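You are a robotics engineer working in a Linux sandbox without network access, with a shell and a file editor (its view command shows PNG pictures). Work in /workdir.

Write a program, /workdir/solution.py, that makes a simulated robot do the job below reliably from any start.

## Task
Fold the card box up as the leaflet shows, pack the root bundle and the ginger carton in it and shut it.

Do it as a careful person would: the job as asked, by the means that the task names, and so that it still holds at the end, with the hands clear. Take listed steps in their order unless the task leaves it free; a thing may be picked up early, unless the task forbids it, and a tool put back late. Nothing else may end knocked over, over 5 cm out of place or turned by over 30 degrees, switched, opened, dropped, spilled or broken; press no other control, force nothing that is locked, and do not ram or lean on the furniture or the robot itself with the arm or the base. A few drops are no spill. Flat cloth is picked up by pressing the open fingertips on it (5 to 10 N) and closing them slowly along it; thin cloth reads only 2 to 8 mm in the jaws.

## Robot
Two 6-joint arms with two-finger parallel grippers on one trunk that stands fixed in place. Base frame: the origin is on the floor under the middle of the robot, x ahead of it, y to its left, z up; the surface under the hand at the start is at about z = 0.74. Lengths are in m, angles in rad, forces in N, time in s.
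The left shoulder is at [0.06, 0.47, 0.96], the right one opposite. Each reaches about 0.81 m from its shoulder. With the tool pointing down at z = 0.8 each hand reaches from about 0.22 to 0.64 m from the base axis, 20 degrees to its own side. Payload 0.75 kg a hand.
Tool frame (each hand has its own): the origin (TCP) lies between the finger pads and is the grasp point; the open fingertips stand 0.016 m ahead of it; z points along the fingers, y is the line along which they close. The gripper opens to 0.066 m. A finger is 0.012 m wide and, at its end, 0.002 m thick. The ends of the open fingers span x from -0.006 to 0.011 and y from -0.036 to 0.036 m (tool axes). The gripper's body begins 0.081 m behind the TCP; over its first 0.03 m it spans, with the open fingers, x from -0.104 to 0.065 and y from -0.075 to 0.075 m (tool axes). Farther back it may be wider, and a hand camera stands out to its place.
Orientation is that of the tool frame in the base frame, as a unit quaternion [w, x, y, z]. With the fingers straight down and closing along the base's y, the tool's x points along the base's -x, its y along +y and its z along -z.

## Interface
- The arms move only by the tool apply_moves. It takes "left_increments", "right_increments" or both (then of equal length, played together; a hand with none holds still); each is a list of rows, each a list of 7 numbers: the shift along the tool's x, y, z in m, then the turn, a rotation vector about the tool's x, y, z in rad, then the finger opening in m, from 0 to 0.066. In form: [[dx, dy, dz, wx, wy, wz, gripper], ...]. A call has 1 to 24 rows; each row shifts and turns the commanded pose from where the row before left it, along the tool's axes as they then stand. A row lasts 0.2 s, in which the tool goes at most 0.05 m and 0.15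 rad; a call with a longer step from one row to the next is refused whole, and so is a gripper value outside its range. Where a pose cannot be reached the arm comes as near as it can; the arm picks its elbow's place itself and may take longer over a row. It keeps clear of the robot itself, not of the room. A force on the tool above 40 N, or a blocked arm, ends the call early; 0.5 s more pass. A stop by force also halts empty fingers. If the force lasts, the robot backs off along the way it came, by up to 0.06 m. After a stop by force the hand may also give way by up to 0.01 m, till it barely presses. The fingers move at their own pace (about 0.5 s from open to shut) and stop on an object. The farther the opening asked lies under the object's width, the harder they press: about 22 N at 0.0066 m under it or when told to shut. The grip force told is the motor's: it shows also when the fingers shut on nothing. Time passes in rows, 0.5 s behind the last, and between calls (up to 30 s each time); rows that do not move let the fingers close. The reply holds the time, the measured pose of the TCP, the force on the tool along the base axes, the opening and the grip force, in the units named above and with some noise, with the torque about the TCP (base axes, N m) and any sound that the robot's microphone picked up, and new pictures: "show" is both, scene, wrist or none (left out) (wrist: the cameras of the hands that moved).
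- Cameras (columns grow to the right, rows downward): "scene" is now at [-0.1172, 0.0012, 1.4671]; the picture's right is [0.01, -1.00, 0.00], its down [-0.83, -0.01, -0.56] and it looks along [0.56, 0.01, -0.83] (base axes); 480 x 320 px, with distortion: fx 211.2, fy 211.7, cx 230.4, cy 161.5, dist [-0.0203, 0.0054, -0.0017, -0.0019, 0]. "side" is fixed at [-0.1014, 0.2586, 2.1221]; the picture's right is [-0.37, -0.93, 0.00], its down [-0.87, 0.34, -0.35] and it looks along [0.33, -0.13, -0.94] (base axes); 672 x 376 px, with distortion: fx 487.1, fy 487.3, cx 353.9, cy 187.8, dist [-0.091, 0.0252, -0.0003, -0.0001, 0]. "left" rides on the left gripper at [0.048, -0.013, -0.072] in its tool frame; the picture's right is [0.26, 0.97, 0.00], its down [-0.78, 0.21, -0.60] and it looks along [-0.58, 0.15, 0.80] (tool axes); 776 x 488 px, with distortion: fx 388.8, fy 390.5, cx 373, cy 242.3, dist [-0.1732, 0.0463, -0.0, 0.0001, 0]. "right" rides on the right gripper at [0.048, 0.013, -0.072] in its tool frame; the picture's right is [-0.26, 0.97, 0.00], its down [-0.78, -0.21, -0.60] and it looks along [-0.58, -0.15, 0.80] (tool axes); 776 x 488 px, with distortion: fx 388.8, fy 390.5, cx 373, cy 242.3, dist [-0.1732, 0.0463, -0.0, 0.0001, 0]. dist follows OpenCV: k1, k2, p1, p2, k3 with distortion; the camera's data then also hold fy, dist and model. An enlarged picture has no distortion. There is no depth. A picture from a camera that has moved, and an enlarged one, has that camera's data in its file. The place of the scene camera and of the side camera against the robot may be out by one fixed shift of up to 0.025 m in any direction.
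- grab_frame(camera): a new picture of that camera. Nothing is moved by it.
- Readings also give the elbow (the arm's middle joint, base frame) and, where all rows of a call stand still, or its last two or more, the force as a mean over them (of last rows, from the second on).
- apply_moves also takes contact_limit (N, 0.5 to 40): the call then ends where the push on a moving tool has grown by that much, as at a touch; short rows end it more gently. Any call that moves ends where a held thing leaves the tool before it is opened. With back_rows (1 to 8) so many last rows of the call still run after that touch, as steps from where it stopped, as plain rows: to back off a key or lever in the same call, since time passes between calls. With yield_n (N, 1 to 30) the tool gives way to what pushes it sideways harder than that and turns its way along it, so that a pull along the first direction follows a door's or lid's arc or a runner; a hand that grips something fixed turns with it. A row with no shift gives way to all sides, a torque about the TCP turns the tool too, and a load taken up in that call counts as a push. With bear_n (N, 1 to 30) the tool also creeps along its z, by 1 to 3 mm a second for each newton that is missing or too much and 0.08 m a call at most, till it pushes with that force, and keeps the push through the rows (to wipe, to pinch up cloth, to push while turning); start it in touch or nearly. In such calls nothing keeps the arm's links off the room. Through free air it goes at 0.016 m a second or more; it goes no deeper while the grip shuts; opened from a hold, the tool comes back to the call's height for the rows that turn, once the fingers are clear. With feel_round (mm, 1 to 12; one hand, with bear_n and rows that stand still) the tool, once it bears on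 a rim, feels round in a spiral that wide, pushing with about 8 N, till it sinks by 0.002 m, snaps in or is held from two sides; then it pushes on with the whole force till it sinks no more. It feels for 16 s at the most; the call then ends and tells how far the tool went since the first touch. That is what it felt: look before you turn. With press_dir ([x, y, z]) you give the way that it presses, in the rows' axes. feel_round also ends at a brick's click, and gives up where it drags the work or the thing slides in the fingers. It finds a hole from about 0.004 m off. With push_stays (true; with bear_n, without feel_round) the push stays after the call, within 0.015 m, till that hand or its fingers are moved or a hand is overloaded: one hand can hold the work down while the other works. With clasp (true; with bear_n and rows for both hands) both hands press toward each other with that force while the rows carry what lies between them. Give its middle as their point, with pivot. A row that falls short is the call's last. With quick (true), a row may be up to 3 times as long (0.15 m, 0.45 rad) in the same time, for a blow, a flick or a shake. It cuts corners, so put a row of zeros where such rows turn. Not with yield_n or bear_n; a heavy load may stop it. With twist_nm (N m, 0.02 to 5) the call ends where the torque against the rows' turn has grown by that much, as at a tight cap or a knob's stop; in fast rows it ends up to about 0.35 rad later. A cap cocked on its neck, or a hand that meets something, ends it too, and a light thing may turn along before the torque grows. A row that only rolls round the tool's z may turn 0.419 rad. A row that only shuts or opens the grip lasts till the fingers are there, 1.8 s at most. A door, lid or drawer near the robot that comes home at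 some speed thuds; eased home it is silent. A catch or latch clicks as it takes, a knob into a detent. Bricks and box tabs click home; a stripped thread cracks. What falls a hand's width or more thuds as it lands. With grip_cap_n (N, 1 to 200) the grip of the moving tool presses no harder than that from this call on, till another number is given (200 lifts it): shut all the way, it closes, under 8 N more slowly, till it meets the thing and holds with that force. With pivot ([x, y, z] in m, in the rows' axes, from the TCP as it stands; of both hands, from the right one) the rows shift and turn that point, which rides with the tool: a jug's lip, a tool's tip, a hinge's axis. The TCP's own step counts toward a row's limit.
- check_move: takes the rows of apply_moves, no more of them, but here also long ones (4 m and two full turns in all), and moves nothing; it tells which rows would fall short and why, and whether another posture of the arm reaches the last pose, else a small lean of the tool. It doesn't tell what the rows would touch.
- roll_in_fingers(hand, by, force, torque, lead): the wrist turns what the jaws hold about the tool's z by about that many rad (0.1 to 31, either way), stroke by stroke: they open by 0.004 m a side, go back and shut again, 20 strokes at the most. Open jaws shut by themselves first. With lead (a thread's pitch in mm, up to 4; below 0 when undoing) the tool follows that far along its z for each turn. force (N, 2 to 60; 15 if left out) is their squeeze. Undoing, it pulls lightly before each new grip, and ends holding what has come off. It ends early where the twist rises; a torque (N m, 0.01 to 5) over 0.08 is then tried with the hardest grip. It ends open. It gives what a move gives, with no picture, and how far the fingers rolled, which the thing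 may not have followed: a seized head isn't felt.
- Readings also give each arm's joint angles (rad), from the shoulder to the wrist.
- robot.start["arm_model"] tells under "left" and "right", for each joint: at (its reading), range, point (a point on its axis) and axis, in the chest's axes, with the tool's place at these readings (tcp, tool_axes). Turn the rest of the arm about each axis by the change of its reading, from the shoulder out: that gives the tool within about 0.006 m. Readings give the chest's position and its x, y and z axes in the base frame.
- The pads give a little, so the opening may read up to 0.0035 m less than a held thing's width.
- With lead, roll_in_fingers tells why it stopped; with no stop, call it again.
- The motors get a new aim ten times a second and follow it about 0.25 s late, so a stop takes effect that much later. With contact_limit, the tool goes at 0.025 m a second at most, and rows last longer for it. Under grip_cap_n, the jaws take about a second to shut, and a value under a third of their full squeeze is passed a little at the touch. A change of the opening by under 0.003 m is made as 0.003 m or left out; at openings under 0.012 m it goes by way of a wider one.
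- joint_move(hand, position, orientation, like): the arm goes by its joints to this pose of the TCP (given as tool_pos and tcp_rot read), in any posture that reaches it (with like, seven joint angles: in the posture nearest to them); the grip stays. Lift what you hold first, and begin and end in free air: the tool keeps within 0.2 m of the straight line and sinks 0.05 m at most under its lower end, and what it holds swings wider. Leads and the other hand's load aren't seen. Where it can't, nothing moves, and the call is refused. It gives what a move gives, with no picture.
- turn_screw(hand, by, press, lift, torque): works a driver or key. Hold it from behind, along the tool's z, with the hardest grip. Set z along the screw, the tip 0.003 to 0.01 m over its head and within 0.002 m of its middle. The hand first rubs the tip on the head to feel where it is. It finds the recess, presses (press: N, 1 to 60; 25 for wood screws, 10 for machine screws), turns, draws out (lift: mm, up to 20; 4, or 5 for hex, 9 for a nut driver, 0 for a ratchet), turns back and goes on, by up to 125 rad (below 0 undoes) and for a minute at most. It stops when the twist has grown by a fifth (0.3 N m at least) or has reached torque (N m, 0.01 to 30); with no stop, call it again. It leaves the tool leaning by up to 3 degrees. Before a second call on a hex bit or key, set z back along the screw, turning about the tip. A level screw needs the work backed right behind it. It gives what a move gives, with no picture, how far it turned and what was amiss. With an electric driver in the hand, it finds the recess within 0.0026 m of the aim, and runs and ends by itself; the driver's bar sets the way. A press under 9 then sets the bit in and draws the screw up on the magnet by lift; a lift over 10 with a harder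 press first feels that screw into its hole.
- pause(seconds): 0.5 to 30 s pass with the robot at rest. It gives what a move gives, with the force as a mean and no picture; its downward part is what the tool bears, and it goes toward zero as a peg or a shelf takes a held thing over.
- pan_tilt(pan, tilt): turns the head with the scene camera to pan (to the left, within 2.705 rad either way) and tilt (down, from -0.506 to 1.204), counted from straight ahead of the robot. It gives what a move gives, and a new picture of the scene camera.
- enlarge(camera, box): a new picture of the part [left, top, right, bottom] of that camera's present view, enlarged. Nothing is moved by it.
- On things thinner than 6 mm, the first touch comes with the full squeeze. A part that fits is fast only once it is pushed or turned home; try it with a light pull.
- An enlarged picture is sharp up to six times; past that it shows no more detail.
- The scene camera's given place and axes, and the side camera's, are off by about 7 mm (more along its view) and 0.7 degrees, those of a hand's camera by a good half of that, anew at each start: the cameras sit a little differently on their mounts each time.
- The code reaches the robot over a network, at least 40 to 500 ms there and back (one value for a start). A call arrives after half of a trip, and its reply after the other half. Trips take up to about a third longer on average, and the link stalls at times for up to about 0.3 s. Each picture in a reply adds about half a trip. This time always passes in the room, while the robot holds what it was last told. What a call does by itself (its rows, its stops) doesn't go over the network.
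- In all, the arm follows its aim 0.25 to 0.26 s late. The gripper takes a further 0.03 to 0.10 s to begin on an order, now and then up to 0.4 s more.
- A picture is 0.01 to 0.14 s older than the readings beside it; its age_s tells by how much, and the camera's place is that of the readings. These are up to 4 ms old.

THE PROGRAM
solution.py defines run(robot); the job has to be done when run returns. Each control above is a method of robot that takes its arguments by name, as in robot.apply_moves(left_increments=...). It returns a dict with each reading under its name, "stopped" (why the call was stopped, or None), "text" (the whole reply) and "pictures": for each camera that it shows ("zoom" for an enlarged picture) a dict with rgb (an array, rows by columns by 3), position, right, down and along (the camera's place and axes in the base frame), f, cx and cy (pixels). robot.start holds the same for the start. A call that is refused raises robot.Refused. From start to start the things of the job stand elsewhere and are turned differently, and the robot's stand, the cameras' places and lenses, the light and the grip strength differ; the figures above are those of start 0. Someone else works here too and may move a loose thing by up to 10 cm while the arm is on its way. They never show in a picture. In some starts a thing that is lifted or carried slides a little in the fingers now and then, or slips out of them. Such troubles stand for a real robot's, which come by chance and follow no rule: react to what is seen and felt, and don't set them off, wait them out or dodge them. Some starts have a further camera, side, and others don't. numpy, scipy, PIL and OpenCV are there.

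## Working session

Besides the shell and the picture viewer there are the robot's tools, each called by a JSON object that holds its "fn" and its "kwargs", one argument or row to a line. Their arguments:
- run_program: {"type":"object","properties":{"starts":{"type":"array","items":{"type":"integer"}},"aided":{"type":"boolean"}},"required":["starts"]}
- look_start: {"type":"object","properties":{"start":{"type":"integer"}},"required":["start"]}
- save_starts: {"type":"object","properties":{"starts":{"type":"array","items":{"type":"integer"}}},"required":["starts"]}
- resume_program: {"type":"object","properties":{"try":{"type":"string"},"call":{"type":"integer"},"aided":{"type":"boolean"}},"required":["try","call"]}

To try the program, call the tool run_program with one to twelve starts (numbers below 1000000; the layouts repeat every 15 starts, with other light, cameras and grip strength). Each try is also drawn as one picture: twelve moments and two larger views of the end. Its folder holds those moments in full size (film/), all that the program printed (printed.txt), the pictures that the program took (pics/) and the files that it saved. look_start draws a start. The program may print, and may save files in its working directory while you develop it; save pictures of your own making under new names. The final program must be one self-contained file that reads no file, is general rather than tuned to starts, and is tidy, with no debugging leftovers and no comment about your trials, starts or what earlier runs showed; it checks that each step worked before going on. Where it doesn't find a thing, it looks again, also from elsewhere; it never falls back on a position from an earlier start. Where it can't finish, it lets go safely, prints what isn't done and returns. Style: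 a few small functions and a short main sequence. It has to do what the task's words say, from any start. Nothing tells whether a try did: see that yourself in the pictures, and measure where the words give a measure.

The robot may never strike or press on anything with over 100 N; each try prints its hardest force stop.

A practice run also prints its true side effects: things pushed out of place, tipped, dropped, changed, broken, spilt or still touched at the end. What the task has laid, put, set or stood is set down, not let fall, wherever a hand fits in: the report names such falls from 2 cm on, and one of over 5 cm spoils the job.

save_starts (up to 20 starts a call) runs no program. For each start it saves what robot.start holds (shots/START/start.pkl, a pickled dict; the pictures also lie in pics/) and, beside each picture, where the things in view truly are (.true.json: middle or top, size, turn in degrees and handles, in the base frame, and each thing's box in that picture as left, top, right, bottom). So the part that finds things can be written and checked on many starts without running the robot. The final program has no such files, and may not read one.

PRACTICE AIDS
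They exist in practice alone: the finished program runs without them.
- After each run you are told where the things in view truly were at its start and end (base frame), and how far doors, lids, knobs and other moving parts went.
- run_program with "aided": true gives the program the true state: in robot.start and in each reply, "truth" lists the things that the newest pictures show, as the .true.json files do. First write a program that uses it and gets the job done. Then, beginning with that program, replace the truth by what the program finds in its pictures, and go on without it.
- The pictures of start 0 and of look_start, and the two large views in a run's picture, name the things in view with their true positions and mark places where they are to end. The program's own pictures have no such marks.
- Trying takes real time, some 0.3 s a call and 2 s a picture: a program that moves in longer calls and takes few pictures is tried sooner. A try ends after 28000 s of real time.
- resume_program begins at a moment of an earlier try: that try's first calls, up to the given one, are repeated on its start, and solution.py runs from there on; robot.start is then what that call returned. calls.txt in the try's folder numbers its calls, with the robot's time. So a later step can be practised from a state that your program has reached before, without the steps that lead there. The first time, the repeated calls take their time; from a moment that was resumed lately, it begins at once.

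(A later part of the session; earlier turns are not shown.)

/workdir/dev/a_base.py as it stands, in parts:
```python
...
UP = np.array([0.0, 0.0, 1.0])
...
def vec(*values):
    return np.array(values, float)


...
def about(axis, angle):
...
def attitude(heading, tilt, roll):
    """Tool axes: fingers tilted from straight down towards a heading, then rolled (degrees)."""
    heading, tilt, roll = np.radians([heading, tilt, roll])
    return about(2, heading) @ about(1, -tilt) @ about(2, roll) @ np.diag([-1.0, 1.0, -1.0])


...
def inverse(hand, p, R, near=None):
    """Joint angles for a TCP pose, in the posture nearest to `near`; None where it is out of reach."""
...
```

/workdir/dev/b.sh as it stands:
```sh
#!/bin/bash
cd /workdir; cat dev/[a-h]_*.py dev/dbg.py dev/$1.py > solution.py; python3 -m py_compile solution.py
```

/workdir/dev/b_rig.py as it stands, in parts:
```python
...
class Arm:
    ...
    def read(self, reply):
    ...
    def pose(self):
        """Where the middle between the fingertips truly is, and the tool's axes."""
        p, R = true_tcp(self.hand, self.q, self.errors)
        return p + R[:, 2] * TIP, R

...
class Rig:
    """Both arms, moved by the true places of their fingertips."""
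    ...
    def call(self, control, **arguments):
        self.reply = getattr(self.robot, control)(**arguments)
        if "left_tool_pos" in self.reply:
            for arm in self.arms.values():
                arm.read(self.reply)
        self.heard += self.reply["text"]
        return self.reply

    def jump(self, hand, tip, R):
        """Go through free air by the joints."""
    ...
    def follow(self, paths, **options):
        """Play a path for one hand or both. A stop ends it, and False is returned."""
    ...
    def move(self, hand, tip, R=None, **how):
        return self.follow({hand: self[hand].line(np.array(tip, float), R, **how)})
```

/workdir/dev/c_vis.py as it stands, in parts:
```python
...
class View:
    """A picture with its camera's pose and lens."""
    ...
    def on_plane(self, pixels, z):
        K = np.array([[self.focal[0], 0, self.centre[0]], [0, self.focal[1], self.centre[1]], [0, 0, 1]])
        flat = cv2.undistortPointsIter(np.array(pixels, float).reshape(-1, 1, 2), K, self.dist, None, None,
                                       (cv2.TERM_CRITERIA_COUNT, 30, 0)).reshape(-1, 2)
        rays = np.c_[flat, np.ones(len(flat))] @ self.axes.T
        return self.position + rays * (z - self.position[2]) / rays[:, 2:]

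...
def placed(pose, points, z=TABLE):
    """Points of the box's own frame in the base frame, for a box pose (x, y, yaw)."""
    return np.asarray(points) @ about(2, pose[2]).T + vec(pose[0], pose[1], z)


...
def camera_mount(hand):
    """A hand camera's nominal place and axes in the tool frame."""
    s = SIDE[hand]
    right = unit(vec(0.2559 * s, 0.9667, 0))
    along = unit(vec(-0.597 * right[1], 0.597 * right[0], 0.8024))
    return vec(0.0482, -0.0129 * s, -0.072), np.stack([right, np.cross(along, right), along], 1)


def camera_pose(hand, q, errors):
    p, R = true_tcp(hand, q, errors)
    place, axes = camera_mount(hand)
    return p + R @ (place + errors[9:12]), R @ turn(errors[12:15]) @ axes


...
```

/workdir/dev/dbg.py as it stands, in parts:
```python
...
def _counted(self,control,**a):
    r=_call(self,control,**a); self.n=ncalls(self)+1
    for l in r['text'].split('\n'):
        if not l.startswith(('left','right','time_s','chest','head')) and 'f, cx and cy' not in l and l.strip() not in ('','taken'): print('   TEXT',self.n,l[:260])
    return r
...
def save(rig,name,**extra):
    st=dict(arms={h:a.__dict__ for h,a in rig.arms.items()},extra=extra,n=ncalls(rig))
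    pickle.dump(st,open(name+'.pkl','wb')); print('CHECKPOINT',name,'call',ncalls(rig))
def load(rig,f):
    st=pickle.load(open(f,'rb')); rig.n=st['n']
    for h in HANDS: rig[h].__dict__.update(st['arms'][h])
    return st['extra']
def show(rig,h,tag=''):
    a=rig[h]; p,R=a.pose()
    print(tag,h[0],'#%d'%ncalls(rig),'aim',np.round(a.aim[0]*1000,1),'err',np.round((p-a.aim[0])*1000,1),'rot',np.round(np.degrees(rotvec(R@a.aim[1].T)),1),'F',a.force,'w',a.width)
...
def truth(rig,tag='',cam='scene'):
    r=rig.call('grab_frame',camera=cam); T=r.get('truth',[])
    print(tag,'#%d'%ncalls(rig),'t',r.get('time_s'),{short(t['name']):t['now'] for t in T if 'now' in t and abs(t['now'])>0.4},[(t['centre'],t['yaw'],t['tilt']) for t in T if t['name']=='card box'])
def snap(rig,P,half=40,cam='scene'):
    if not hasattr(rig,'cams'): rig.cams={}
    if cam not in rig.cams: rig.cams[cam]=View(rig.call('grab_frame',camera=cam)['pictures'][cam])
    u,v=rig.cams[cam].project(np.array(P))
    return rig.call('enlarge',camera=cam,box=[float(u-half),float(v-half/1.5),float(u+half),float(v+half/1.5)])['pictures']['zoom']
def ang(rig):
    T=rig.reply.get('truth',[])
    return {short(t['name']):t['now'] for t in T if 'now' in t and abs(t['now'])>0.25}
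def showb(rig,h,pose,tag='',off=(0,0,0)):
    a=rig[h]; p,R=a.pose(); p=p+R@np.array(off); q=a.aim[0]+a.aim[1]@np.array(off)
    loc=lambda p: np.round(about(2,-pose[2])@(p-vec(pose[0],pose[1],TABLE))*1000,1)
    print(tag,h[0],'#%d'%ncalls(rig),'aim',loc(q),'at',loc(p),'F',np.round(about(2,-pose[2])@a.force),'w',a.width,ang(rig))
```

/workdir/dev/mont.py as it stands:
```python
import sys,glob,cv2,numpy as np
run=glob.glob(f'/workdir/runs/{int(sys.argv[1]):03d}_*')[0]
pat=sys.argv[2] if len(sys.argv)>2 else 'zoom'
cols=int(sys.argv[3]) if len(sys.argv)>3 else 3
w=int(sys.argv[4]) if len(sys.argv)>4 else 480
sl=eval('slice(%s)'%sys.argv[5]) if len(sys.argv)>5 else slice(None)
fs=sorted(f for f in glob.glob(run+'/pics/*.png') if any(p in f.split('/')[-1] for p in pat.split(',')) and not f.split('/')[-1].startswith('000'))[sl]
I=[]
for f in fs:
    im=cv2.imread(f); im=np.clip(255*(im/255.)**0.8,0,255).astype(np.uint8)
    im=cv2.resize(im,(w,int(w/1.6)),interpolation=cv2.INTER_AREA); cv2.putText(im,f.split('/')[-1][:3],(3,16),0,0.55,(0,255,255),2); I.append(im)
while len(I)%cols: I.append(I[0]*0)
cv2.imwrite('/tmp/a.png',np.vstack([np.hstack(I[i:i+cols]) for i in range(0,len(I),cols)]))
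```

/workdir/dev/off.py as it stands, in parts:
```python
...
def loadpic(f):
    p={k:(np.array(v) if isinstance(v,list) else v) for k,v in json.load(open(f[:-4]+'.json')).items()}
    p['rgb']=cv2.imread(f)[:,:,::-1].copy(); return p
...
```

View /tmp/a.png

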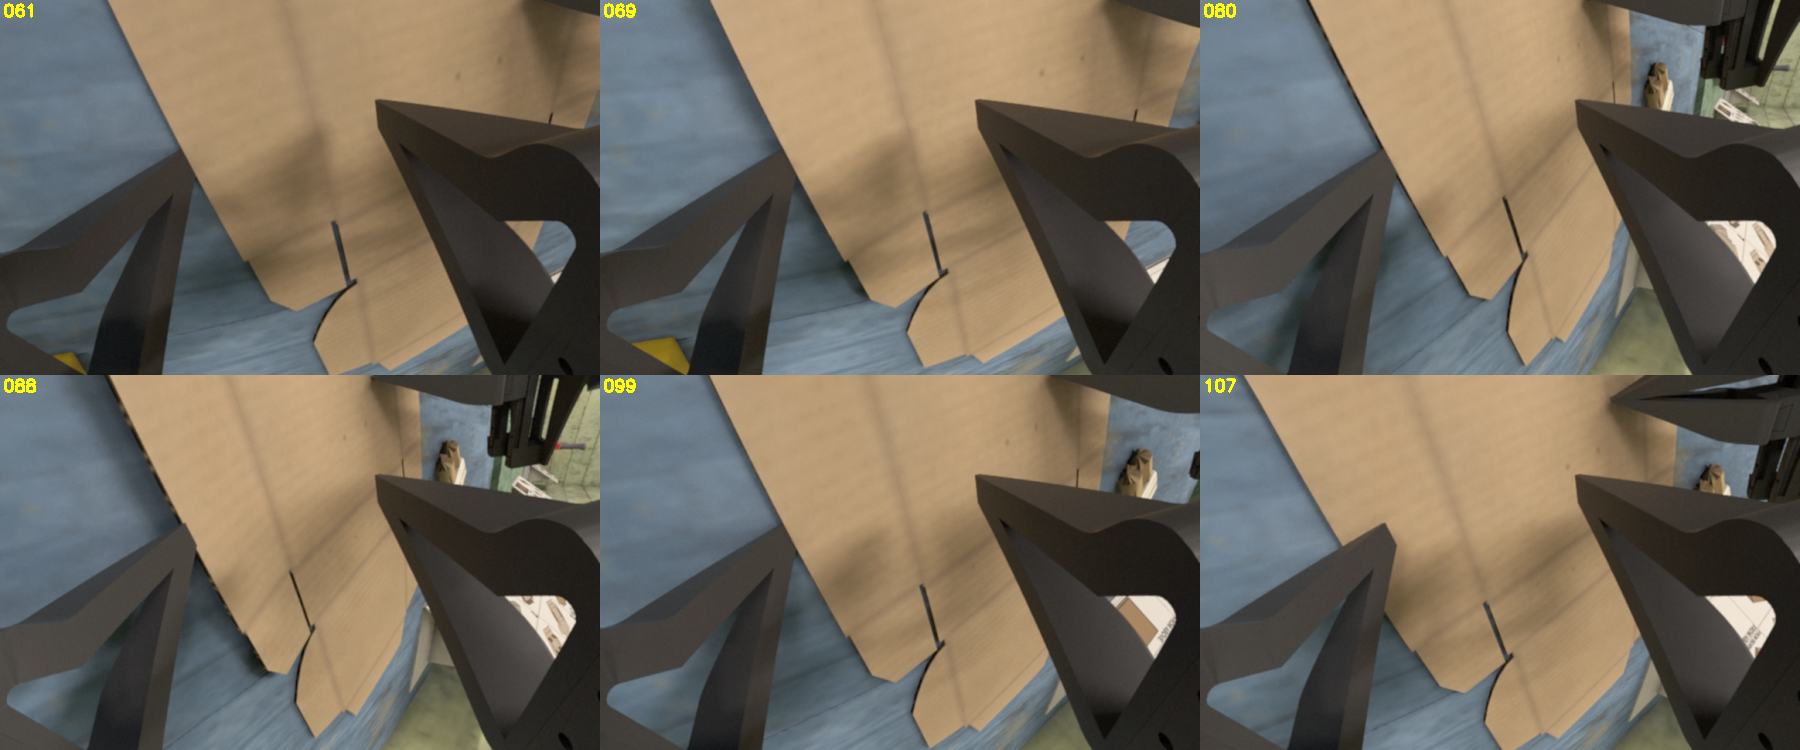

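```bash
cd /workdir/dev; cat > e8.py <<'EOF'
def run(robot):
    rig=Rig(robot); pose=load(rig,'/workdir/runs/012_start3/s.pkl')['pose']
    yaw=np.degrees(pose[2]); B=lambda x,y,z: placed(pose,vec(x,y,z)/1000); D=lambda *v: about(2,pose[2])@vec(*v)
    L,R='left','right'
    rig.move(R,B(100,0,70),attitude(yaw+90,0,0))
    RR=attitude(yaw+180,45,-90); o=vec(0,0,0)
    def P(x,y,z): return B(x,y,z)-RR@o
    rig.jump(R,P(150,0,50),RR); rig.move(R,P(135,0,10),grip=0.0,rows=5)
    RL=attitude(yaw,45,0)
    rig.jump(L,B(-30,0,60),RL); rig.move(L,B(-30,0,14),grip=0.0,step=0.015)
    rig.move(L,B(-30,0,9),push=(0,0,-12),rows=3); showb(rig,L,pose); truth(rig)
    def arc(r,a): a=np.radians(a); return 76.6+r*np.cos(a),0,1.5+r*np.sin(a)
    rig.move(R,P(115,0,6),step=0.005);showb(rig,R,pose,'',o)
    save(rig,'under',pose=pose)
    for a in (60,80,100,115,130,145):
        path=[(P(*arc(40,t)),RR,0,vec(0,0,0)) for t in np.linspace(max(a-60,10),a-5,8)]
        rig.follow({R:path}); showb(rig,R,pose,'fold',o)
        rig.follow({R:[(P(*arc(40,t)),RR,0,vec(0,0,0)) for t in np.linspace(a-5,max(a-60,10),6)]}); print('   released',ang(rig))
    rig.call('pause',seconds=10); print(ang(rig))
    rig.call('pause',seconds=30); print(ang(rig))
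    rig.call('pause',seconds=30); print(ang(rig))
    save(rig,'s',pose=pose)
    snap(rig,B(60,0,20),60)
EOF
./b.sh e8
```

```text
(no output)
```

{"fn": "resume_program", "kwargs": {
  "try": "012_start3",
  "call": 55,
  "aided": true
}}

```text
start 3: the program ran to its end; ended at 206 s after 25 calls; force stops 0; side effects: order box is still touched; order box right side is still touched; picture: runs/013_start3/film.png
truly, at the start (base frame, m): card box middle [0.312, -0.005, 0.741], turned -72.0 degrees; root bundle middle [0.394, 0.244, 0.751], turned -130.0 degrees; card box inside top [0.313, -0.005, 0.743], turned -72.0 degrees; ginger carton middle [0.518, -0.225, 0.75], turned 176.0 degrees; card box right side middle [0.342, -0.101, 0.741], turned to -0.0 degrees (shut 90.0, open 0.0); card box right back ear middle [0.438, -0.07, 0.741], turned to 0.0 degrees (shut 90.0, open 0.0); card box right front ear middle [0.245, -0.132, 0.741], turned to -0.0 degrees (shut 90.0, open 0.0); card box left back ear middle [0.376, 0.121, 0.741], turned to 0.0 degrees (shut 90.0, open 0.0); card box left side middle [0.281, 0.09, 0.741], turned to -0.0 degrees (shut 90.0, open 0.0); card box back wall middle [0.407, 0.025, 0.741], turned to -0.0 degrees (shut 90.0, open 0.0); card box left lid wing middle [0.474, 0.142, 0.741], turned to 0.0 degrees (shut 90.0, open 0.0); card box right lid wing middle [0.529, -0.03, 0.741], turned to 0.0 degrees (shut 90.0, open 0.0); card box front wall middle [0.216, -0.036, 0.741], turned to -0.0 degrees (shut 90.0, open 0.0); card box left front ear middle [0.183, 0.059, 0.741], turned to -0.0 degrees (shut 90.0, open 0.0); card box wall top middle [0.19, -0.045, 0.741], turned to -0.0 degrees (shut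 90.0, open 0.0); card box lid middle [0.498, 0.055, 0.741], turned to 0.0 degrees (shut 90.0, open 0.0)
truly, at the end (base frame, m): card box middle [0.314, -0.007, 0.741], turned -72.0 degrees; root bundle middle [0.394, 0.244, 0.751], turned -130.0 degrees; card box inside top [0.315, -0.006, 0.743], turned -72.0 degrees; ginger carton middle [0.518, -0.225, 0.75], turned 176.0 degrees; card box right side middle [0.338, -0.08, 0.766], turned to 87.9 degrees (shut 90.0, open 0.0); card box left side middle [0.282, 0.089, 0.742], turned to 0.1 degrees (shut 90.0, open 0.0); card box right front ear middle [0.241, -0.113, 0.766], turned to -0.5 degrees (shut 90.0, open 0.0); card box right back ear middle [0.433, -0.049, 0.765], turned to -0.5 degrees (shut 90.0, open 0.0); card box front wall middle [0.218, -0.039, 0.742], turned to 0.0 degrees (shut 90.0, open 0.0); card box back wall middle [0.409, 0.025, 0.741], turned to 0.1 degrees (shut 90.0, open 0.0); card box left back ear middle [0.377, 0.12, 0.742], turned to 0.1 degrees (shut 90.0, open 0.0); card box left front ear middle [0.185, 0.056, 0.742], turned to 0.0 degrees (shut 90.0, open 0.0); card box wall top middle [0.192, -0.047, 0.742], turned to -0.0 degrees (shut 90.0, open 0.0); card box inner wall middle [0.167, -0.056, 0.742], turned to -0.0 degrees (shut 90.0, open 0.0); card box lid middle [0.5, 0.055, 0.742], turned to -0.1 degrees (shut 90.0, open 0.0); card box left lid wing middle [0.474, 0.142, 0.742], turned to 0.0 degrees (shut 90.0, open 0.0)
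truly, parts that move: card box right side turns from 90 (shut) to 0 (open) degrees: -0 at the start, -0 to 137.4 on the way, 87.9 at the end; card box right back ear turns from 90 (shut) to 0 (open) degrees: 0 at the start, -4.1 to 0.1 on the way, -0.5 at the end; card box right front ear turns from 90 (shut) to 0 (open) degrees: -0 at the start, -4.1 to -0 on the way, -0.5 at the end; card box left back ear turns from 90 (shut) to 0 (open) degrees: 0 at the start, 0 to 0.1 on the way, 0.1 at the end; card box left side turns from 90 (shut) to 0 (open) degrees: -0 at the start, -0 to 0.1 on the way, 0.1 at the end; card box back wall turns from 90 (shut) to 0 (open) degrees: -0 at the start, -0 to 0.1 on the way, 0.1 at the end; card box left lid wing turns from 90 (shut) to 0 (open) degrees: 0 at the start, 0 to 0 on the way, 0 at the end; card box right lid wing turns from 90 (shut) to 0 (open) degrees: 0 at the start, 0 to 0 on the way, 0 at the end
 l #61 aim [-30.   0.   9.] at [-30.7  -0.9   9.2] F [-14.  -5.  26.] w 0.0 {'rs': 15.3}
 #62 t None {'rs': 15.3} [([0.312, -0.005, 0.741], -72.0, 0)]
 r #63 aim [115.   0.   6.] at [120.5   0.8   4.9] F [ 12. -17.   9.] w 0.0 {'rs': 13.3}
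CHECKPOINT under call 63
fold r #64 aim [99.5  0.  34.3] at [106.6   0.5  30.5] F [10. -6. -8.] w 0.0 {'rs': 49.0}
   released {'rs': 18.6}
fold r #66 aim [87.   0.  40.1] at [92.   1.5 38.4] F [ 7. -4. -8.] w 0.0 {'rs': 70.1}
   released {'rs': 34.0}
fold r #68 aim [73.1 -0.  41.3] at [77.6  1.1 39.2] F [ 10. -14.   6.] w 0.0 {'rs': 91.8}
   released {'rs': 46.9}
fold r #70 aim [62.9  0.  39.1] at [67.9  2.6 39.3] F [ 10. -11.   7.] w 0.0 {'rs': 107.2}
   released {'rs': 59.7}
fold r #72 aim [53.7 -0.  34.3] at [57.7  3.1 34.7] F [ 10. -12.   8.] w 0.0 {'rs': 124.3}
   released {'rs': 71.0}
fold r #74 aim [46.   0.  27.2] at [50.9  1.5 29.8] F [ 12. -15.  12.] w 0.0 {'rs': 137.4, 'rbe': -4.1, 'rfe': -4.1}
   released {'rs': 87.6, 'rfe': -0.5, 'rbe': -0.6}
{'rs': 87.1, 'rfe': -0.5, 'rbe': -0.5}
{'rs': 87.4, 'rfe': -0.5, 'rbe': -0.5}
{'rs': 87.9, 'rfe': -0.5, 'rbe': -0.5}
CHECKPOINT s call 78
```

```bash
cd /workdir/dev; cat > e8.py <<'EOF'
def run(robot):
    rig=Rig(robot); pose=load(rig,'/workdir/runs/013_start3/s.pkl')['pose']
    yaw=np.degrees(pose[2]); B=lambda x,y,z: placed(pose,vec(x,y,z)/1000); D=lambda *v: about(2,pose[2])@vec(*v)
    L,R='left','right'
    RR=attitude(yaw+180,45,-90); o=vec(0,0,0)
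    def P(x,y,z): return B(x,y,z)-RR@o
    def arc(r,a): a=np.radians(a); return 76.6+r*np.cos(a),0,1.5+r*np.sin(a)
    truth(rig)
    rig.move(R,P(*arc(40,30)));showb(rig,R,pose,'',o)
    rig.call('pause',seconds=10); print(ang(rig))
    for a,t in ((145,0),(145,20),(145,0),(160,0),(172,0),(185,0)):
        path=[(P(*arc(40,t)),RR,0,vec(0,0,0)) for t in np.linspace(30,a-5,12)]
        rig.follow({R:path}); showb(rig,R,pose,'fold',o)
        if t: rig.call('pause',seconds=t); print('   held',ang(rig))
        if a==185: snap(rig,B(60,0,20),60)
        rig.follow({R:[(P(*arc(40,t)),RR,0,vec(0,0,0)) for t in np.linspace(a-5,30,12)]}); print('   released',ang(rig))
    rig.call('pause',seconds=10); print(ang(rig))
    rig.call('pause',seconds=30); print(ang(rig))
    save(rig,'s',pose=pose)
    snap(rig,B(60,0,20),60)
EOF
./b.sh e8
```

```text
(no output)
```

{"fn": "resume_program", "kwargs": {
  "try": "013_start3",
  "call": 78,
  "aided": true
}}

```text
start 3: the program ran to its end; ended at 321 s after 21 calls; force stops 1, the hardest at 40 N; side effects: order box is still touched; order box right side is still touched; picture: runs/014_start3/film.png
truly, at the start (base frame, m): card box middle [0.312, -0.005, 0.741], turned -72.0 degrees; root bundle middle [0.394, 0.244, 0.751], turned -130.0 degrees; card box inside top [0.313, -0.005, 0.743], turned -72.0 degrees; ginger carton middle [0.518, -0.225, 0.75], turned 176.0 degrees; card box right side middle [0.342, -0.101, 0.741], turned to -0.0 degrees (shut 90.0, open 0.0); card box right back ear middle [0.438, -0.07, 0.741], turned to 0.0 degrees (shut 90.0, open 0.0); card box right front ear middle [0.245, -0.132, 0.741], turned to -0.0 degrees (shut 90.0, open 0.0); card box left back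 ear middle [0.376, 0.121, 0.741], turned to 0.0 degrees (shut 90.0, open 0.0); card box left side middle [0.281, 0.09, 0.741], turned to -0.0 degrees (shut 90.0, open 0.0); card box back wall middle [0.407, 0.025, 0.741], turned to -0.0 degrees (shut 90.0, open 0.0); card box left lid wing middle [0.474, 0.142, 0.741], turned to 0.0 degrees (shut 90.0, open 0.0); card box right lid wing middle [0.529, -0.03, 0.741], turned to 0.0 degrees (shut 90.0, open 0.0); card box front wall middle [0.216, -0.036, 0.741], turned to -0.0 degrees (shut 90.0, open 0.0); card box left front ear middle [0.183, 0.059, 0.741], turned to -0.0 degrees (shut 90.0, open 0.0); card box wall top middle [0.19, -0.045, 0.741], turned to -0.0 degrees (shut 90.0, open 0.0); card box lid middle [0.498, 0.055, 0.741], turned to 0.0 degrees (shut 90.0, open 0.0)
truly, at the end (base frame, m): card box middle [0.315, -0.005, 0.741], turned -71.0 degrees; root bundle middle [0.394, 0.244, 0.751], turned -130.0 degrees; card box inside top [0.317, -0.005, 0.743], turned -71.0 degrees; ginger carton middle [0.518, -0.225, 0.75], turned 176.0 degrees; card box right side middle [0.346, -0.096, 0.755], turned to 33.9 degrees (shut 90.0, open 0.0); card box left side middle [0.283, 0.09, 0.742], turned to 0.1 degrees (shut 90.0, open 0.0); card box right front ear middle [0.25, -0.13, 0.754], turned to -2.6 degrees (shut 90.0, open 0.0); card box right back ear middle [0.441, -0.065, 0.754], turned to -2.8 degrees (shut 90.0, open 0.0); card box front wall middle [0.22, -0.038, 0.742], turned to 0.0 degrees (shut 90.0, open 0.0); card box back wall middle [0.411, 0.027, 0.741], turned to 0.0 degrees (shut 90.0, open 0.0); card box left back ear middle [0.378, 0.122, 0.742], turned to 0.1 degrees (shut 90.0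, open 0.0); card box left front ear middle [0.186, 0.057, 0.742], turned to -0.0 degrees (shut 90.0, open 0.0); card box wall top middle [0.194, -0.046, 0.742], turned to -0.0 degrees (shut 90.0, open 0.0); card box inner wall middle [0.168, -0.055, 0.742], turned to -0.0 degrees (shut 90.0, open 0.0); card box lid middle [0.501, 0.058, 0.742], turned to -0.0 degrees (shut 90.0, open 0.0); card box right lid wing middle [0.533, -0.026, 0.742], turned to 0.0 degrees (shut 90.0, open 0.0)
truly, parts that move: card box right side turns from 90 (shut) to 0 (open) degrees: -0 at the start, -0 to 145.9 on the way, 33.9 at the end; card box right back ear turns from 90 (shut) to 0 (open) degrees: 0 at the start, -26.5 to 0.1 on the way, -2.8 at the end; card box right front ear turns from 90 (shut) to 0 (open) degrees: -0 at the start, -26.5 to -0 on the way, -2.6 at the end; card box left back ear turns from 90 (shut) to 0 (open) degrees: 0 at the start, 0 to 0.1 on the way, 0.1 at the end; card box left side turns from 90 (shut) to 0 (open) degrees: -0 at the start, -0 to 0.1 on the way, 0.1 at the end; card box back wall turns from 90 (shut) to 0 (open) degrees: -0 at the start, -0 to 0.1 on the way, 0 at the end; card box left lid wing turns from 90 (shut) to 0 (open) degrees: 0 at the start, 0 to 0 on the way, 0 at the end; card box right lid wing turns from 90 (shut) to 0 (open) degrees: 0 at the start, 0 to 0 on the way, 0 at the end
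 #79 t None {'rs': 87.9, 'rfe': -0.5, 'rbe': -0.5} [([0.314, -0.007, 0.741], -72.0, 0)]
 r #80 aim [111.2  -0.   21.5] at [112.    0.   23.4] F [-2.  5.  4.] w 0.0 {'rs': 71.6, 'rfe': -0.5, 'rbe': -0.5}
{'rs': 71.5, 'rfe': -0.5, 'rbe': -0.5}
fold r #82 aim [46.   0.  27.2] at [51.3  1.1 29.4] F [ 14. -15.  13.] w 0.0 {'rs': 138.3, 'rbe': -5.8, 'rfe': -5.8}
   released {'rs': 75.7, 'rfe': -0.7, 'rbe': -0.7}
fold r #84 aim [46.   0.  27.2] at [51.3  1.4 29.3] F [ 14. -14.  12.] w 0.0 {'rs': 138.1, 'rbe': -5.4, 'rfe': -5.5}
   held {'rs': 142.6, 'rbe': -18.2, 'rfe': -18.2}
   released {'rs': 85.0, 'rfe': -6.4, 'rbe': -6.4}
fold r #87 aim [46.   0.  27.2] at [49.9  1.7 29. ] F [ 13. -14.  11.] w 0.0 {'rs': 139.9, 'rfe': -10.6, 'rbe': -10.6}
   released {'rs': 85.0, 'rfe': -6.4, 'rbe': -6.3}
   TEXT 89 stops so far: 1, the hardest at 40 N
   TEXT 89 stopped in row 12 (right hand): the force on the tool passed its limit at 40 N (the readings are from after the stop); the commanded pose is now the measured one
stopped: stopped in row 12 (right hand): the force on the tool passed its limit at 40 N (the readings are from after the stop); the commanded pose is now the measured one
fold r #89 aim [48.5  2.8 24.9] at [48.5  2.8 24.9] F [1. 2. 2.] w 0.0 {'rs': 145.9, 'rfe': -26.5, 'rbe': -26.5}
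   TEXT 90 stops so far: 1, the hardest at 40 N
   released {'rs': 85.9, 'rfe': -9.5, 'rbe': -9.5}
   TEXT 91 stops so far: 1, the hardest at 40 N
fold r #91 aim [37.6  0.  10.5] at [26.6  6.  36.8] F [  3. -11.  17.] w 0.0 {'rs': 108.6, 'rbe': -9.5, 'rfe': -9.5}
   TEXT 92 stops so far: 1, the hardest at 40 N
   released {'rs': 40.0, 'rbe': -3.6, 'rfe': -3.3}
   TEXT 93 stops so far: 1, the hardest at 40 N
fold r #93 aim [36.6  0.   1.5] at [33.9  5.5 14. ] F [  7. -10.   8.] w 0.0 {'rs': 58.0, 'rbe': -6.5, 'rfe': -6.5}
   TEXT 96 stops so far: 1, the hardest at 40 N
   released {'rs': 39.9, 'rbe': -3.5, 'rfe': -3.3}
   TEXT 97 stops so far: 1, the hardest at 40 N
{'rs': 37.1, 'rbe': -3.2, 'rfe': -2.9}
   TEXT 98 stops so far: 1, the hardest at 40 N
{'rs': 33.9, 'rfe': -2.6, 'rbe': -2.8}
CHECKPOINT s call 98
```

```bash
cd /workdir
cd dev; python3 - <<'EOF'
s=open('dbg.py').read()
s=s.replace("'stops so far'","'stops so far'").replace("if not l.startswith(('left','right','time_s','chest','head'))","if not l.startswith(('left','right','time_s','chest','head','stops so far','stopped'))")
s+='''
def boxpose(rig):
    T=rig.call('grab_frame',camera='scene').get('truth',[])
    d={t['name']:t for t in T}
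    return [(t['centre'],t['yaw']) for t in T if t['name']=='card box']
'''
open('dbg.py','w').write(s)
EOF
cat > e8.py <<'EOF'
def run(robot):
    rig=Rig(robot); pose=load(rig,'/workdir/runs/006_start3/cal.pkl')['pose']
    yaw=np.degrees(pose[2]); B=lambda x,y,z: placed(pose,vec(x,y,z)/1000); D=lambda *v: about(2,pose[2])@vec(*v)
    h='right'; R0=attitude(yaw+90,0,0); P=B(0,0,3)
    rig.jump(h,P+UP*0.05,R0); truth(rig)
    rig.move(h,P+UP*0.006,step=0.015)
    for f in (3,8):
        rig.move(h,P,R0,push=(0,0,-f),rows=3); show(rig,h); truth(rig,'pressed')
        rig.move(h,P+vec(0.0,-0.05,0),push=(0,0,-f),step=0.008); show(rig,h); truth(rig,'-y')
        rig.move(h,P+vec(0.04,-0.05,0),push=(0,0,-f),step=0.008); show(rig,h); truth(rig,'+x')
        rig.move(h,P+vec(0.04,-0.05,0),attitude(yaw+130,0,0),push=(0,0,-f),rows=10); show(rig,h); truth(rig,'rot40')
        rig.move(h,P,R0,push=(0,0,-f),step=0.006); show(rig,h); truth(rig,'back')
    rig.move(h,P+UP*0.1)
    rig.jump(h,vec(0.33,-0.15,0.80),attitude(120,40,20)); rig.call('grab_frame',camera=h)
    rig.move(h,P+vec(0.05,-0.25,0.0)+UP*0.1)
EOF
./b.sh e8
```

```text
(no output)
```

{"fn": "resume_program", "kwargs": {
  "try": "006_start3",
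  "call": 37,
  "aided": true
}}

```text
start 3: the program ran to its end; ended at 104 s after 27 calls; force stops 0; side effects: none; picture: runs/015_start3/film.png
truly, at the start (base frame, m): card box middle [0.312, -0.005, 0.741], turned -72.0 degrees; root bundle middle [0.394, 0.244, 0.751], turned -130.0 degrees; card box inside top [0.313, -0.005, 0.743], turned -72.0 degrees; ginger carton middle [0.518, -0.225, 0.75], turned 176.0 degrees; card box right side middle [0.342, -0.101, 0.741], turned to -0.0 degrees (shut 90.0, open 0.0); card box right back ear middle [0.438, -0.07, 0.741], turned to 0.0 degrees (shut 90.0, open 0.0); card box right front ear middle [0.245, -0.132, 0.741], turned to -0.0 degrees (shut 90.0, open 0.0); card box left back ear middle [0.376, 0.121, 0.741], turned to 0.0 degrees (shut 90.0, open 0.0); card box left side middle [0.281, 0.09, 0.741], turned to -0.0 degrees (shut 90.0, open 0.0); card box back wall middle [0.407, 0.025, 0.741], turned to -0.0 degrees (shut 90.0, open 0.0); card box left lid wing middle [0.474, 0.142, 0.741], turned to 0.0 degrees (shut 90.0, open 0.0); card box right lid wing middle [0.529, -0.03, 0.741], turned to 0.0 degrees (shut 90.0, open 0.0); card box front wall middle [0.216, -0.036, 0.741], turned to -0.0 degrees (shut 90.0, open 0.0); card box left front ear middle [0.183, 0.059, 0.741], turned to -0.0 degrees (shut 90.0, open 0.0); card box wall top middle [0.19, -0.045, 0.741], turned to -0.0 degrees (shut 90.0, open 0.0); card box lid middle [0.498, 0.055, 0.741], turned to 0.0 degrees (shut 90.0, open 0.0)
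truly, at the end (base frame, m): card box middle [0.375, 0.021, 0.742], turned -75.0 degrees; root bundle middle [0.394, 0.244, 0.751], turned -130.0 degrees; card box inside top [0.377, 0.021, 0.743], turned -75.0 degrees; ginger carton middle [0.518, -0.225, 0.75], turned 176.0 degrees; card box right front ear middle [0.302, -0.103, 0.742], turned to 0.0 degrees (shut 90.0, open 0.0); card box right side middle [0.401, -0.077, 0.742], turned to 0.3 degrees (shut 90.0, open 0.0); card box right back ear middle [0.498, -0.05, 0.742], turned to 0.3 degrees (shut 90.0, open 0.0); card box front wall middle [0.278, -0.006, 0.742], turned to 0.1 degrees (shut 90.0, open 0.0); card box wall top middle [0.251, -0.013, 0.742], turned to 0.0 degrees (shut 90.0, open 0.0); card box inner wall middle [0.225, -0.02, 0.742], turned to 0.0 degrees (shut 90.0, open 0.0); card box back wall middle [0.472, 0.047, 0.742], turned to -0.0 degrees (shut 90.0, open 0.0); card box right lid wing middle [0.591, -0.014, 0.742], turned to 0.2 degrees (shut 90.0, open 0.0); card box left front ear middle [0.25, 0.091, 0.742], turned to 0.0 degrees (shut 90.0, open 0.0); card box left side middle [0.349, 0.118, 0.742], turned to 0.3 degrees (shut 90.0, open 0.0); card box lid middle [0.564, 0.072, 0.741], turned to 0.0 degrees (shut 90.0, open 0.0); card box left back ear middle [0.445, 0.144, 0.742], turned to 0.3 degrees (shut 90.0, open 0.0)
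truly, parts that move: card box right side turns from 90 (shut) to 0 (open) degrees: -0 at the start, -0 to 0.3 on the way, 0.3 at the end; card box right back ear turns from 90 (shut) to 0 (open) degrees: 0 at the start, 0 to 0.4 on the way, 0.3 at the end; card box right front ear turns from 90 (shut) to 0 (open) degrees: -0 at the start, -0 to -0 on the way, 0 at the end; card box left back ear turns from 90 (shut) to 0 (open) degrees: 0 at the start, 0 to 0.3 on the way, 0.3 at the end; card box left side turns from 90 (shut) to 0 (open) degrees: -0 at the start, -0 to 0.3 on the way, 0.3 at the end; card box back wall turns from 90 (shut) to 0 (open) degrees: -0 at the start, -0 to -0 on the way, -0 at the end; card box left lid wing turns from 90 (shut) to 0 (open) degrees: 0 at the start, 0 to 0 on the way, 0 at the end; card box right lid wing turns from 90 (shut) to 0 (open) degrees: 0 at the start, 0 to 0.2 on the way, 0.2 at the end
 #39 t None {} [([0.312, -0.005, 0.741], -72.0, 0)]
 r #41 aim [313.1  -5.1 743. ] err [-0.6  1.   1.8] rot [-0.1  0.   0.1] F [-11.3 -19.7  13. ] w 0.0655
pressed #42 t None {} [([0.312, -0.004, 0.741], -72.0, 0)]
 r #43 aim [313.1 -55.1 743. ] err [-0.8  3.7  2.1] rot [0.3 0.1 0.2] F [ 8.8 18.9 -1.7] w 0.0655
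-y #44 t None {} [([0.31, -0.043, 0.741], -70.0, 0)]
 r #45 aim [353.1 -55.1 743. ] err [-4.8  3.9  2.2] rot [0.3 0.1 0.2] F [-14.8 -15.7  11.4] w 0.0656
+x #46 t None {} [([0.343, -0.042, 0.741], -69.0, 0)]
 r #47 aim [353.1 -55.1 743. ] err [-0.8  2.2  1.9] rot [-0.1  0.1 -1. ] F [-5.4 -3.5 10.4] w 0.0656
rot40 #48 t None {} [([0.356, -0.038, 0.741], -66.0, 0)]
 r #49 aim [313.1  -5.1 743. ] err [ 4.9 -2.6  2.2] rot [ 0.1 -0.2  0. ] F [ -7.4 -20.8  11.2] w 0.0653
back #50 t None {} [([0.343, 0.008, 0.741], -73.0, 0)]
 r #51 aim [313.1  -5.1 743. ] err [ 4.8 -2.1  2.3] rot [-0.  -0.2 -0.2] F [ -2.4 -12.7  17.2] w 0.0648
pressed #52 t None {} [([0.343, 0.008, 0.741], -73.0, 0)]
 r #53 aim [313.1 -55.1 743. ] err [-1.9  4.4  2.2] rot [ 0.6 -0.3  0.4] F [ 7.4 18.8  4.3] w 0.0651
-y #54 t None {} [([0.336, -0.029, 0.741], -70.0, 0)]
 r #55 aim [353.1 -55.1 743. ] err [-9.8  6.3  1.9] rot [-0.1  0.6  0.2] F [-17.  -12.4  18.2] w 0.0656
+x #56 t None {} [([0.366, -0.027, 0.741], -70.0, 0)]
 r #57 aim [353.1 -55.1 743. ] err [-6.7  1.2  1.7] rot [-0.4  0.5 -1.4] F [-5.2  0.2 21.7] w 0.0649
rot40 #58 t None {} [([0.382, -0.021, 0.741], -66.0, 0)]
 r #59 aim [313.1  -5.1 743. ] err [ 8.5 -5.4  2.5] rot [-0.5 -0.3 -0.2] F [ -5.7 -23.2  16.9] w 0.0644
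back #60 t None {} [([0.378, 0.02, 0.741], -75.0, 0)]
```

```bash
cd /workdir; python3 - <<'EOF'
import json,glob,numpy as np
for s in range(15):
    T={}
    for f in glob.glob(f'shots/{s}/pics/*.true.json'):
        for t in json.load(open(f))['things']: T[t['name']]=t
    o=[]
    for n,t in T.items():
        if not n.startswith('card box'):
            o.append((n[:7],t['centre'][:2],t['yaw']))
            if 'leaf' in n or 'card' in n:
                y=np.radians(t['yaw']); R=np.array([[np.cos(y),-np.sin(y)],[np.sin(y),np.cos(y)]])
                c=np.array(t['centre'][:2])+(np.array([[1,1],[1,-1],[-1,-1],[-1,1]])*np.array(t['size'][:2])/2)@R.T
                o.append(np.round(c,2).tolist())
    print(s,o)
EOF
python3 dev/mont.py 15 right 1 900
```

```text
0 [('root bu', [0.417, 0.337], -37.0), ('ginger ', [0.377, -0.328], -145.0)]
1 [('root bu', [0.353, 0.226], -121.0), ('ginger ', [0.346, -0.404], 20.0)]
2 [('root bu', [0.47, 0.422], -89.0), ('ginger ', [0.331, -0.305], 144.0)]
3 [('root bu', [0.394, 0.244], -130.0), ('ginger ', [0.518, -0.225], 176.0)]
4 [('root bu', [0.448, 0.329], -25.0), ('ginger ', [0.389, -0.373], 39.0)]
5 [('root bu', [0.424, 0.53], -148.0), ('ginger ', [0.361, -0.216], -127.0)]
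6 [('root bu', [0.342, 0.496], -3.0), ('ginger ', [0.462, -0.283], 165.0), ('box lea', [0.643, 0.408], -93.0), [[0.73, 0.19], [0.54, 0.2], [0.56, 0.62], [0.75, 0.61]]]
7 [('root bu', [0.434, 0.338], 115.0), ('ginger ', [0.38, -0.385], 174.0)]
8 [('root bu', [0.356, 0.323], -51.0), ('ginger ', [0.389, -0.432], 77.0)]
9 [('root bu', [0.403, 0.124], 165.0), ('ginger ', [0.374, -0.375], -88.0)]
10 [('root bu', [0.342, 0.324], 21.0), ('ginger ', [0.592, -0.373], 58.0)]
11 [('root bu', [0.38, 0.434], -105.0), ('ginger ', [0.513, -0.336], -149.0)]
12 [('root bu', [0.362, 0.239], -68.0), ('ginger ', [0.372, -0.256], -83.0)]
13 [('root bu', [0.488, 0.332], 52.0), ('ginger ', [0.369, -0.083], -7.0), ('box lea', [0.706, 0.438], -90.0), [[0.8, 0.23], [0.61, 0.23], [0.61, 0.65], [0.8, 0.65]]]
14 [('root bu', [0.316, 0.432], -160.0), ('ginger ', [0.449, -0.339], -29.0), ('box lea', [0.6, 0.38], -81.0), [[0.73, 0.19], [0.54, 0.16], [0.47, 0.57], [0.66, 0.6]]]
```

View /tmp/a.png

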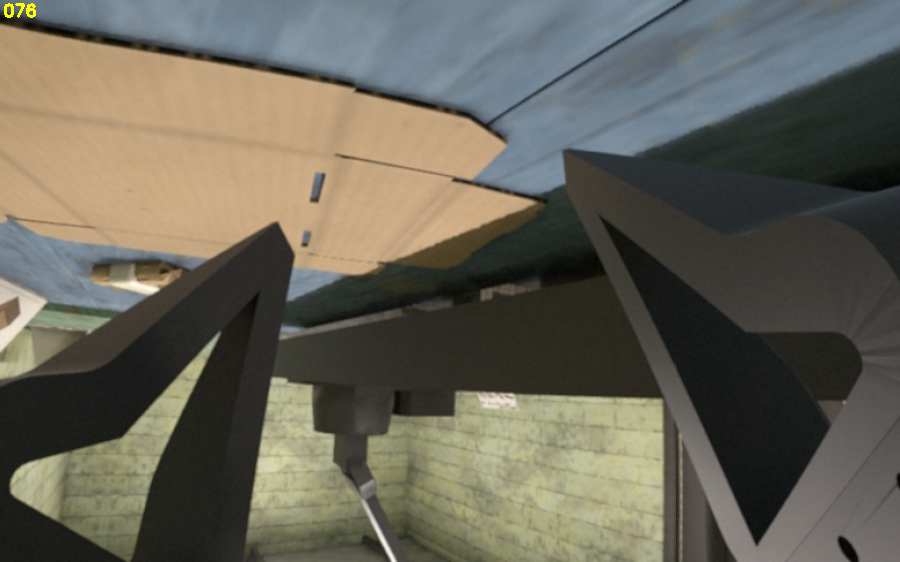

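```bash
cd /workdir/dev; cat off.py; cat > /tmp/t.py <<'EOF'
import sys; sys.path.insert(0,'/workdir/dev')
exec(open('/workdir/dev/off.py').read())
import pickle,glob
st=pickle.load(open('/workdir/runs/006_start3/cal.pkl','rb'))
v=View(loadpic('/workdir/runs/015_start3/pics/076_right'))
place,axes=camera_mount('right'); R=v.axes@axes.T
q=inverse('right',v.position-R@place,Rotation.from_matrix(R).as_matrix())
v=View(v.picture,*camera_pose('right',q,st['arms']['right']['errors']))
k=776/900
for nm,px in (('top',[(720,395),(500,392)]),('bot',[(600,280),(450,308)])):
    for p in px:
        a=v.on_plane([np.array(p)*k],0.0)[0]-v.position
        print(nm,[np.round(v.position+a*(x-v.position[0])/a[0],3) for x in (0.13,0.15,0.17)])
s=View(pickle.load(open('/workdir/shots/3/start.pkl','rb'))['pictures']['scene'])
g=s.rgb[:,240].astype(int); print([(i,tuple(g[i])) for i in range(168,184,2)])
for z in (0.8,0.83,0.86,0.89): print(s.on_plane([(240,176)],z))
EOF
python3 /tmp/t.py 2>&1 | sed 's/np.int64//g'
```

```text
import pickle,json,glob,sys,time
for f in 'a_base b_rig c_vis'.split(): exec(open(f'/workdir/dev/{f}.py').read())
np.set_printoptions(precision=3, suppress=True, linewidth=170)
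def loadpic(f):
    p={k:(np.array(v) if isinstance(v,list) else v) for k,v in json.load(open(f[:-4]+'.json')).items()}
    p['rgb']=cv2.imread(f)[:,:,::-1].copy(); return p
class Fake:
    def __init__(s,r=None):
        r=r or pickle.load(open('/workdir/shots/0/start.pkl','rb'))
        s.arms={h:Arm(h,r) for h in HANDS}; s.r=r
    def __getitem__(s,h): return s.arms[h]
    def call(s,*a,**k): return s.r
POSES=np.array(json.load(open('/workdir/dev/poses.json')))
Traceback (most recent call last):
  File "/tmp/t.py", line 5, in <module>
    v=View(loadpic('/workdir/runs/015_start3/pics/076_right'))
           ~~~~~~~^^^^^^^^^^^^^^^^^^^^^^^^^^^^^^^^^^^^^^^^^^^
  File "<string>", line 5, in loadpic
FileNotFoundError: [Errno 2] No such file or directory: '/workdir/runs/015_start3/pics/076_r.json'
```

```bash
cd /workdir/dev; sed -i "s#076_right'#076_right.png'#" /tmp/t.py; python3 /tmp/t.py 2>&1 | sed 's/np.int64//g'
```

```text
top [array([ 0.13 , -0.131,  0.833]), array([ 0.15 , -0.139,  0.832]), array([ 0.17 , -0.147,  0.832])]
top [array([0.13 , 0.04 , 0.833]), array([0.15 , 0.018, 0.833]), array([ 0.17 , -0.004,  0.833])]
bot [array([ 0.13 , -0.057,  0.758]), array([ 0.15 , -0.071,  0.764]), array([ 0.17 , -0.085,  0.77 ])]
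bot [array([0.13 , 0.112, 0.756]), array([0.15 , 0.084, 0.762]), array([0.17 , 0.057, 0.768])]
[(168, ((186), (158), (117))), (170, ((124), (105), (78))), (172, ((155), (135), (109))), (174, ((74), (61), (44))), (176, ((54), (53), (48))), (178, ((54), (53), (53))), (180, ((53), (53), (53))), (182, ((54), (54), (52)))]
[[ 0.191 -0.026  0.8  ]]
[[ 0.177 -0.024  0.83 ]]
[[ 0.163 -0.023  0.86 ]]
[[ 0.148 -0.022  0.89 ]]
```

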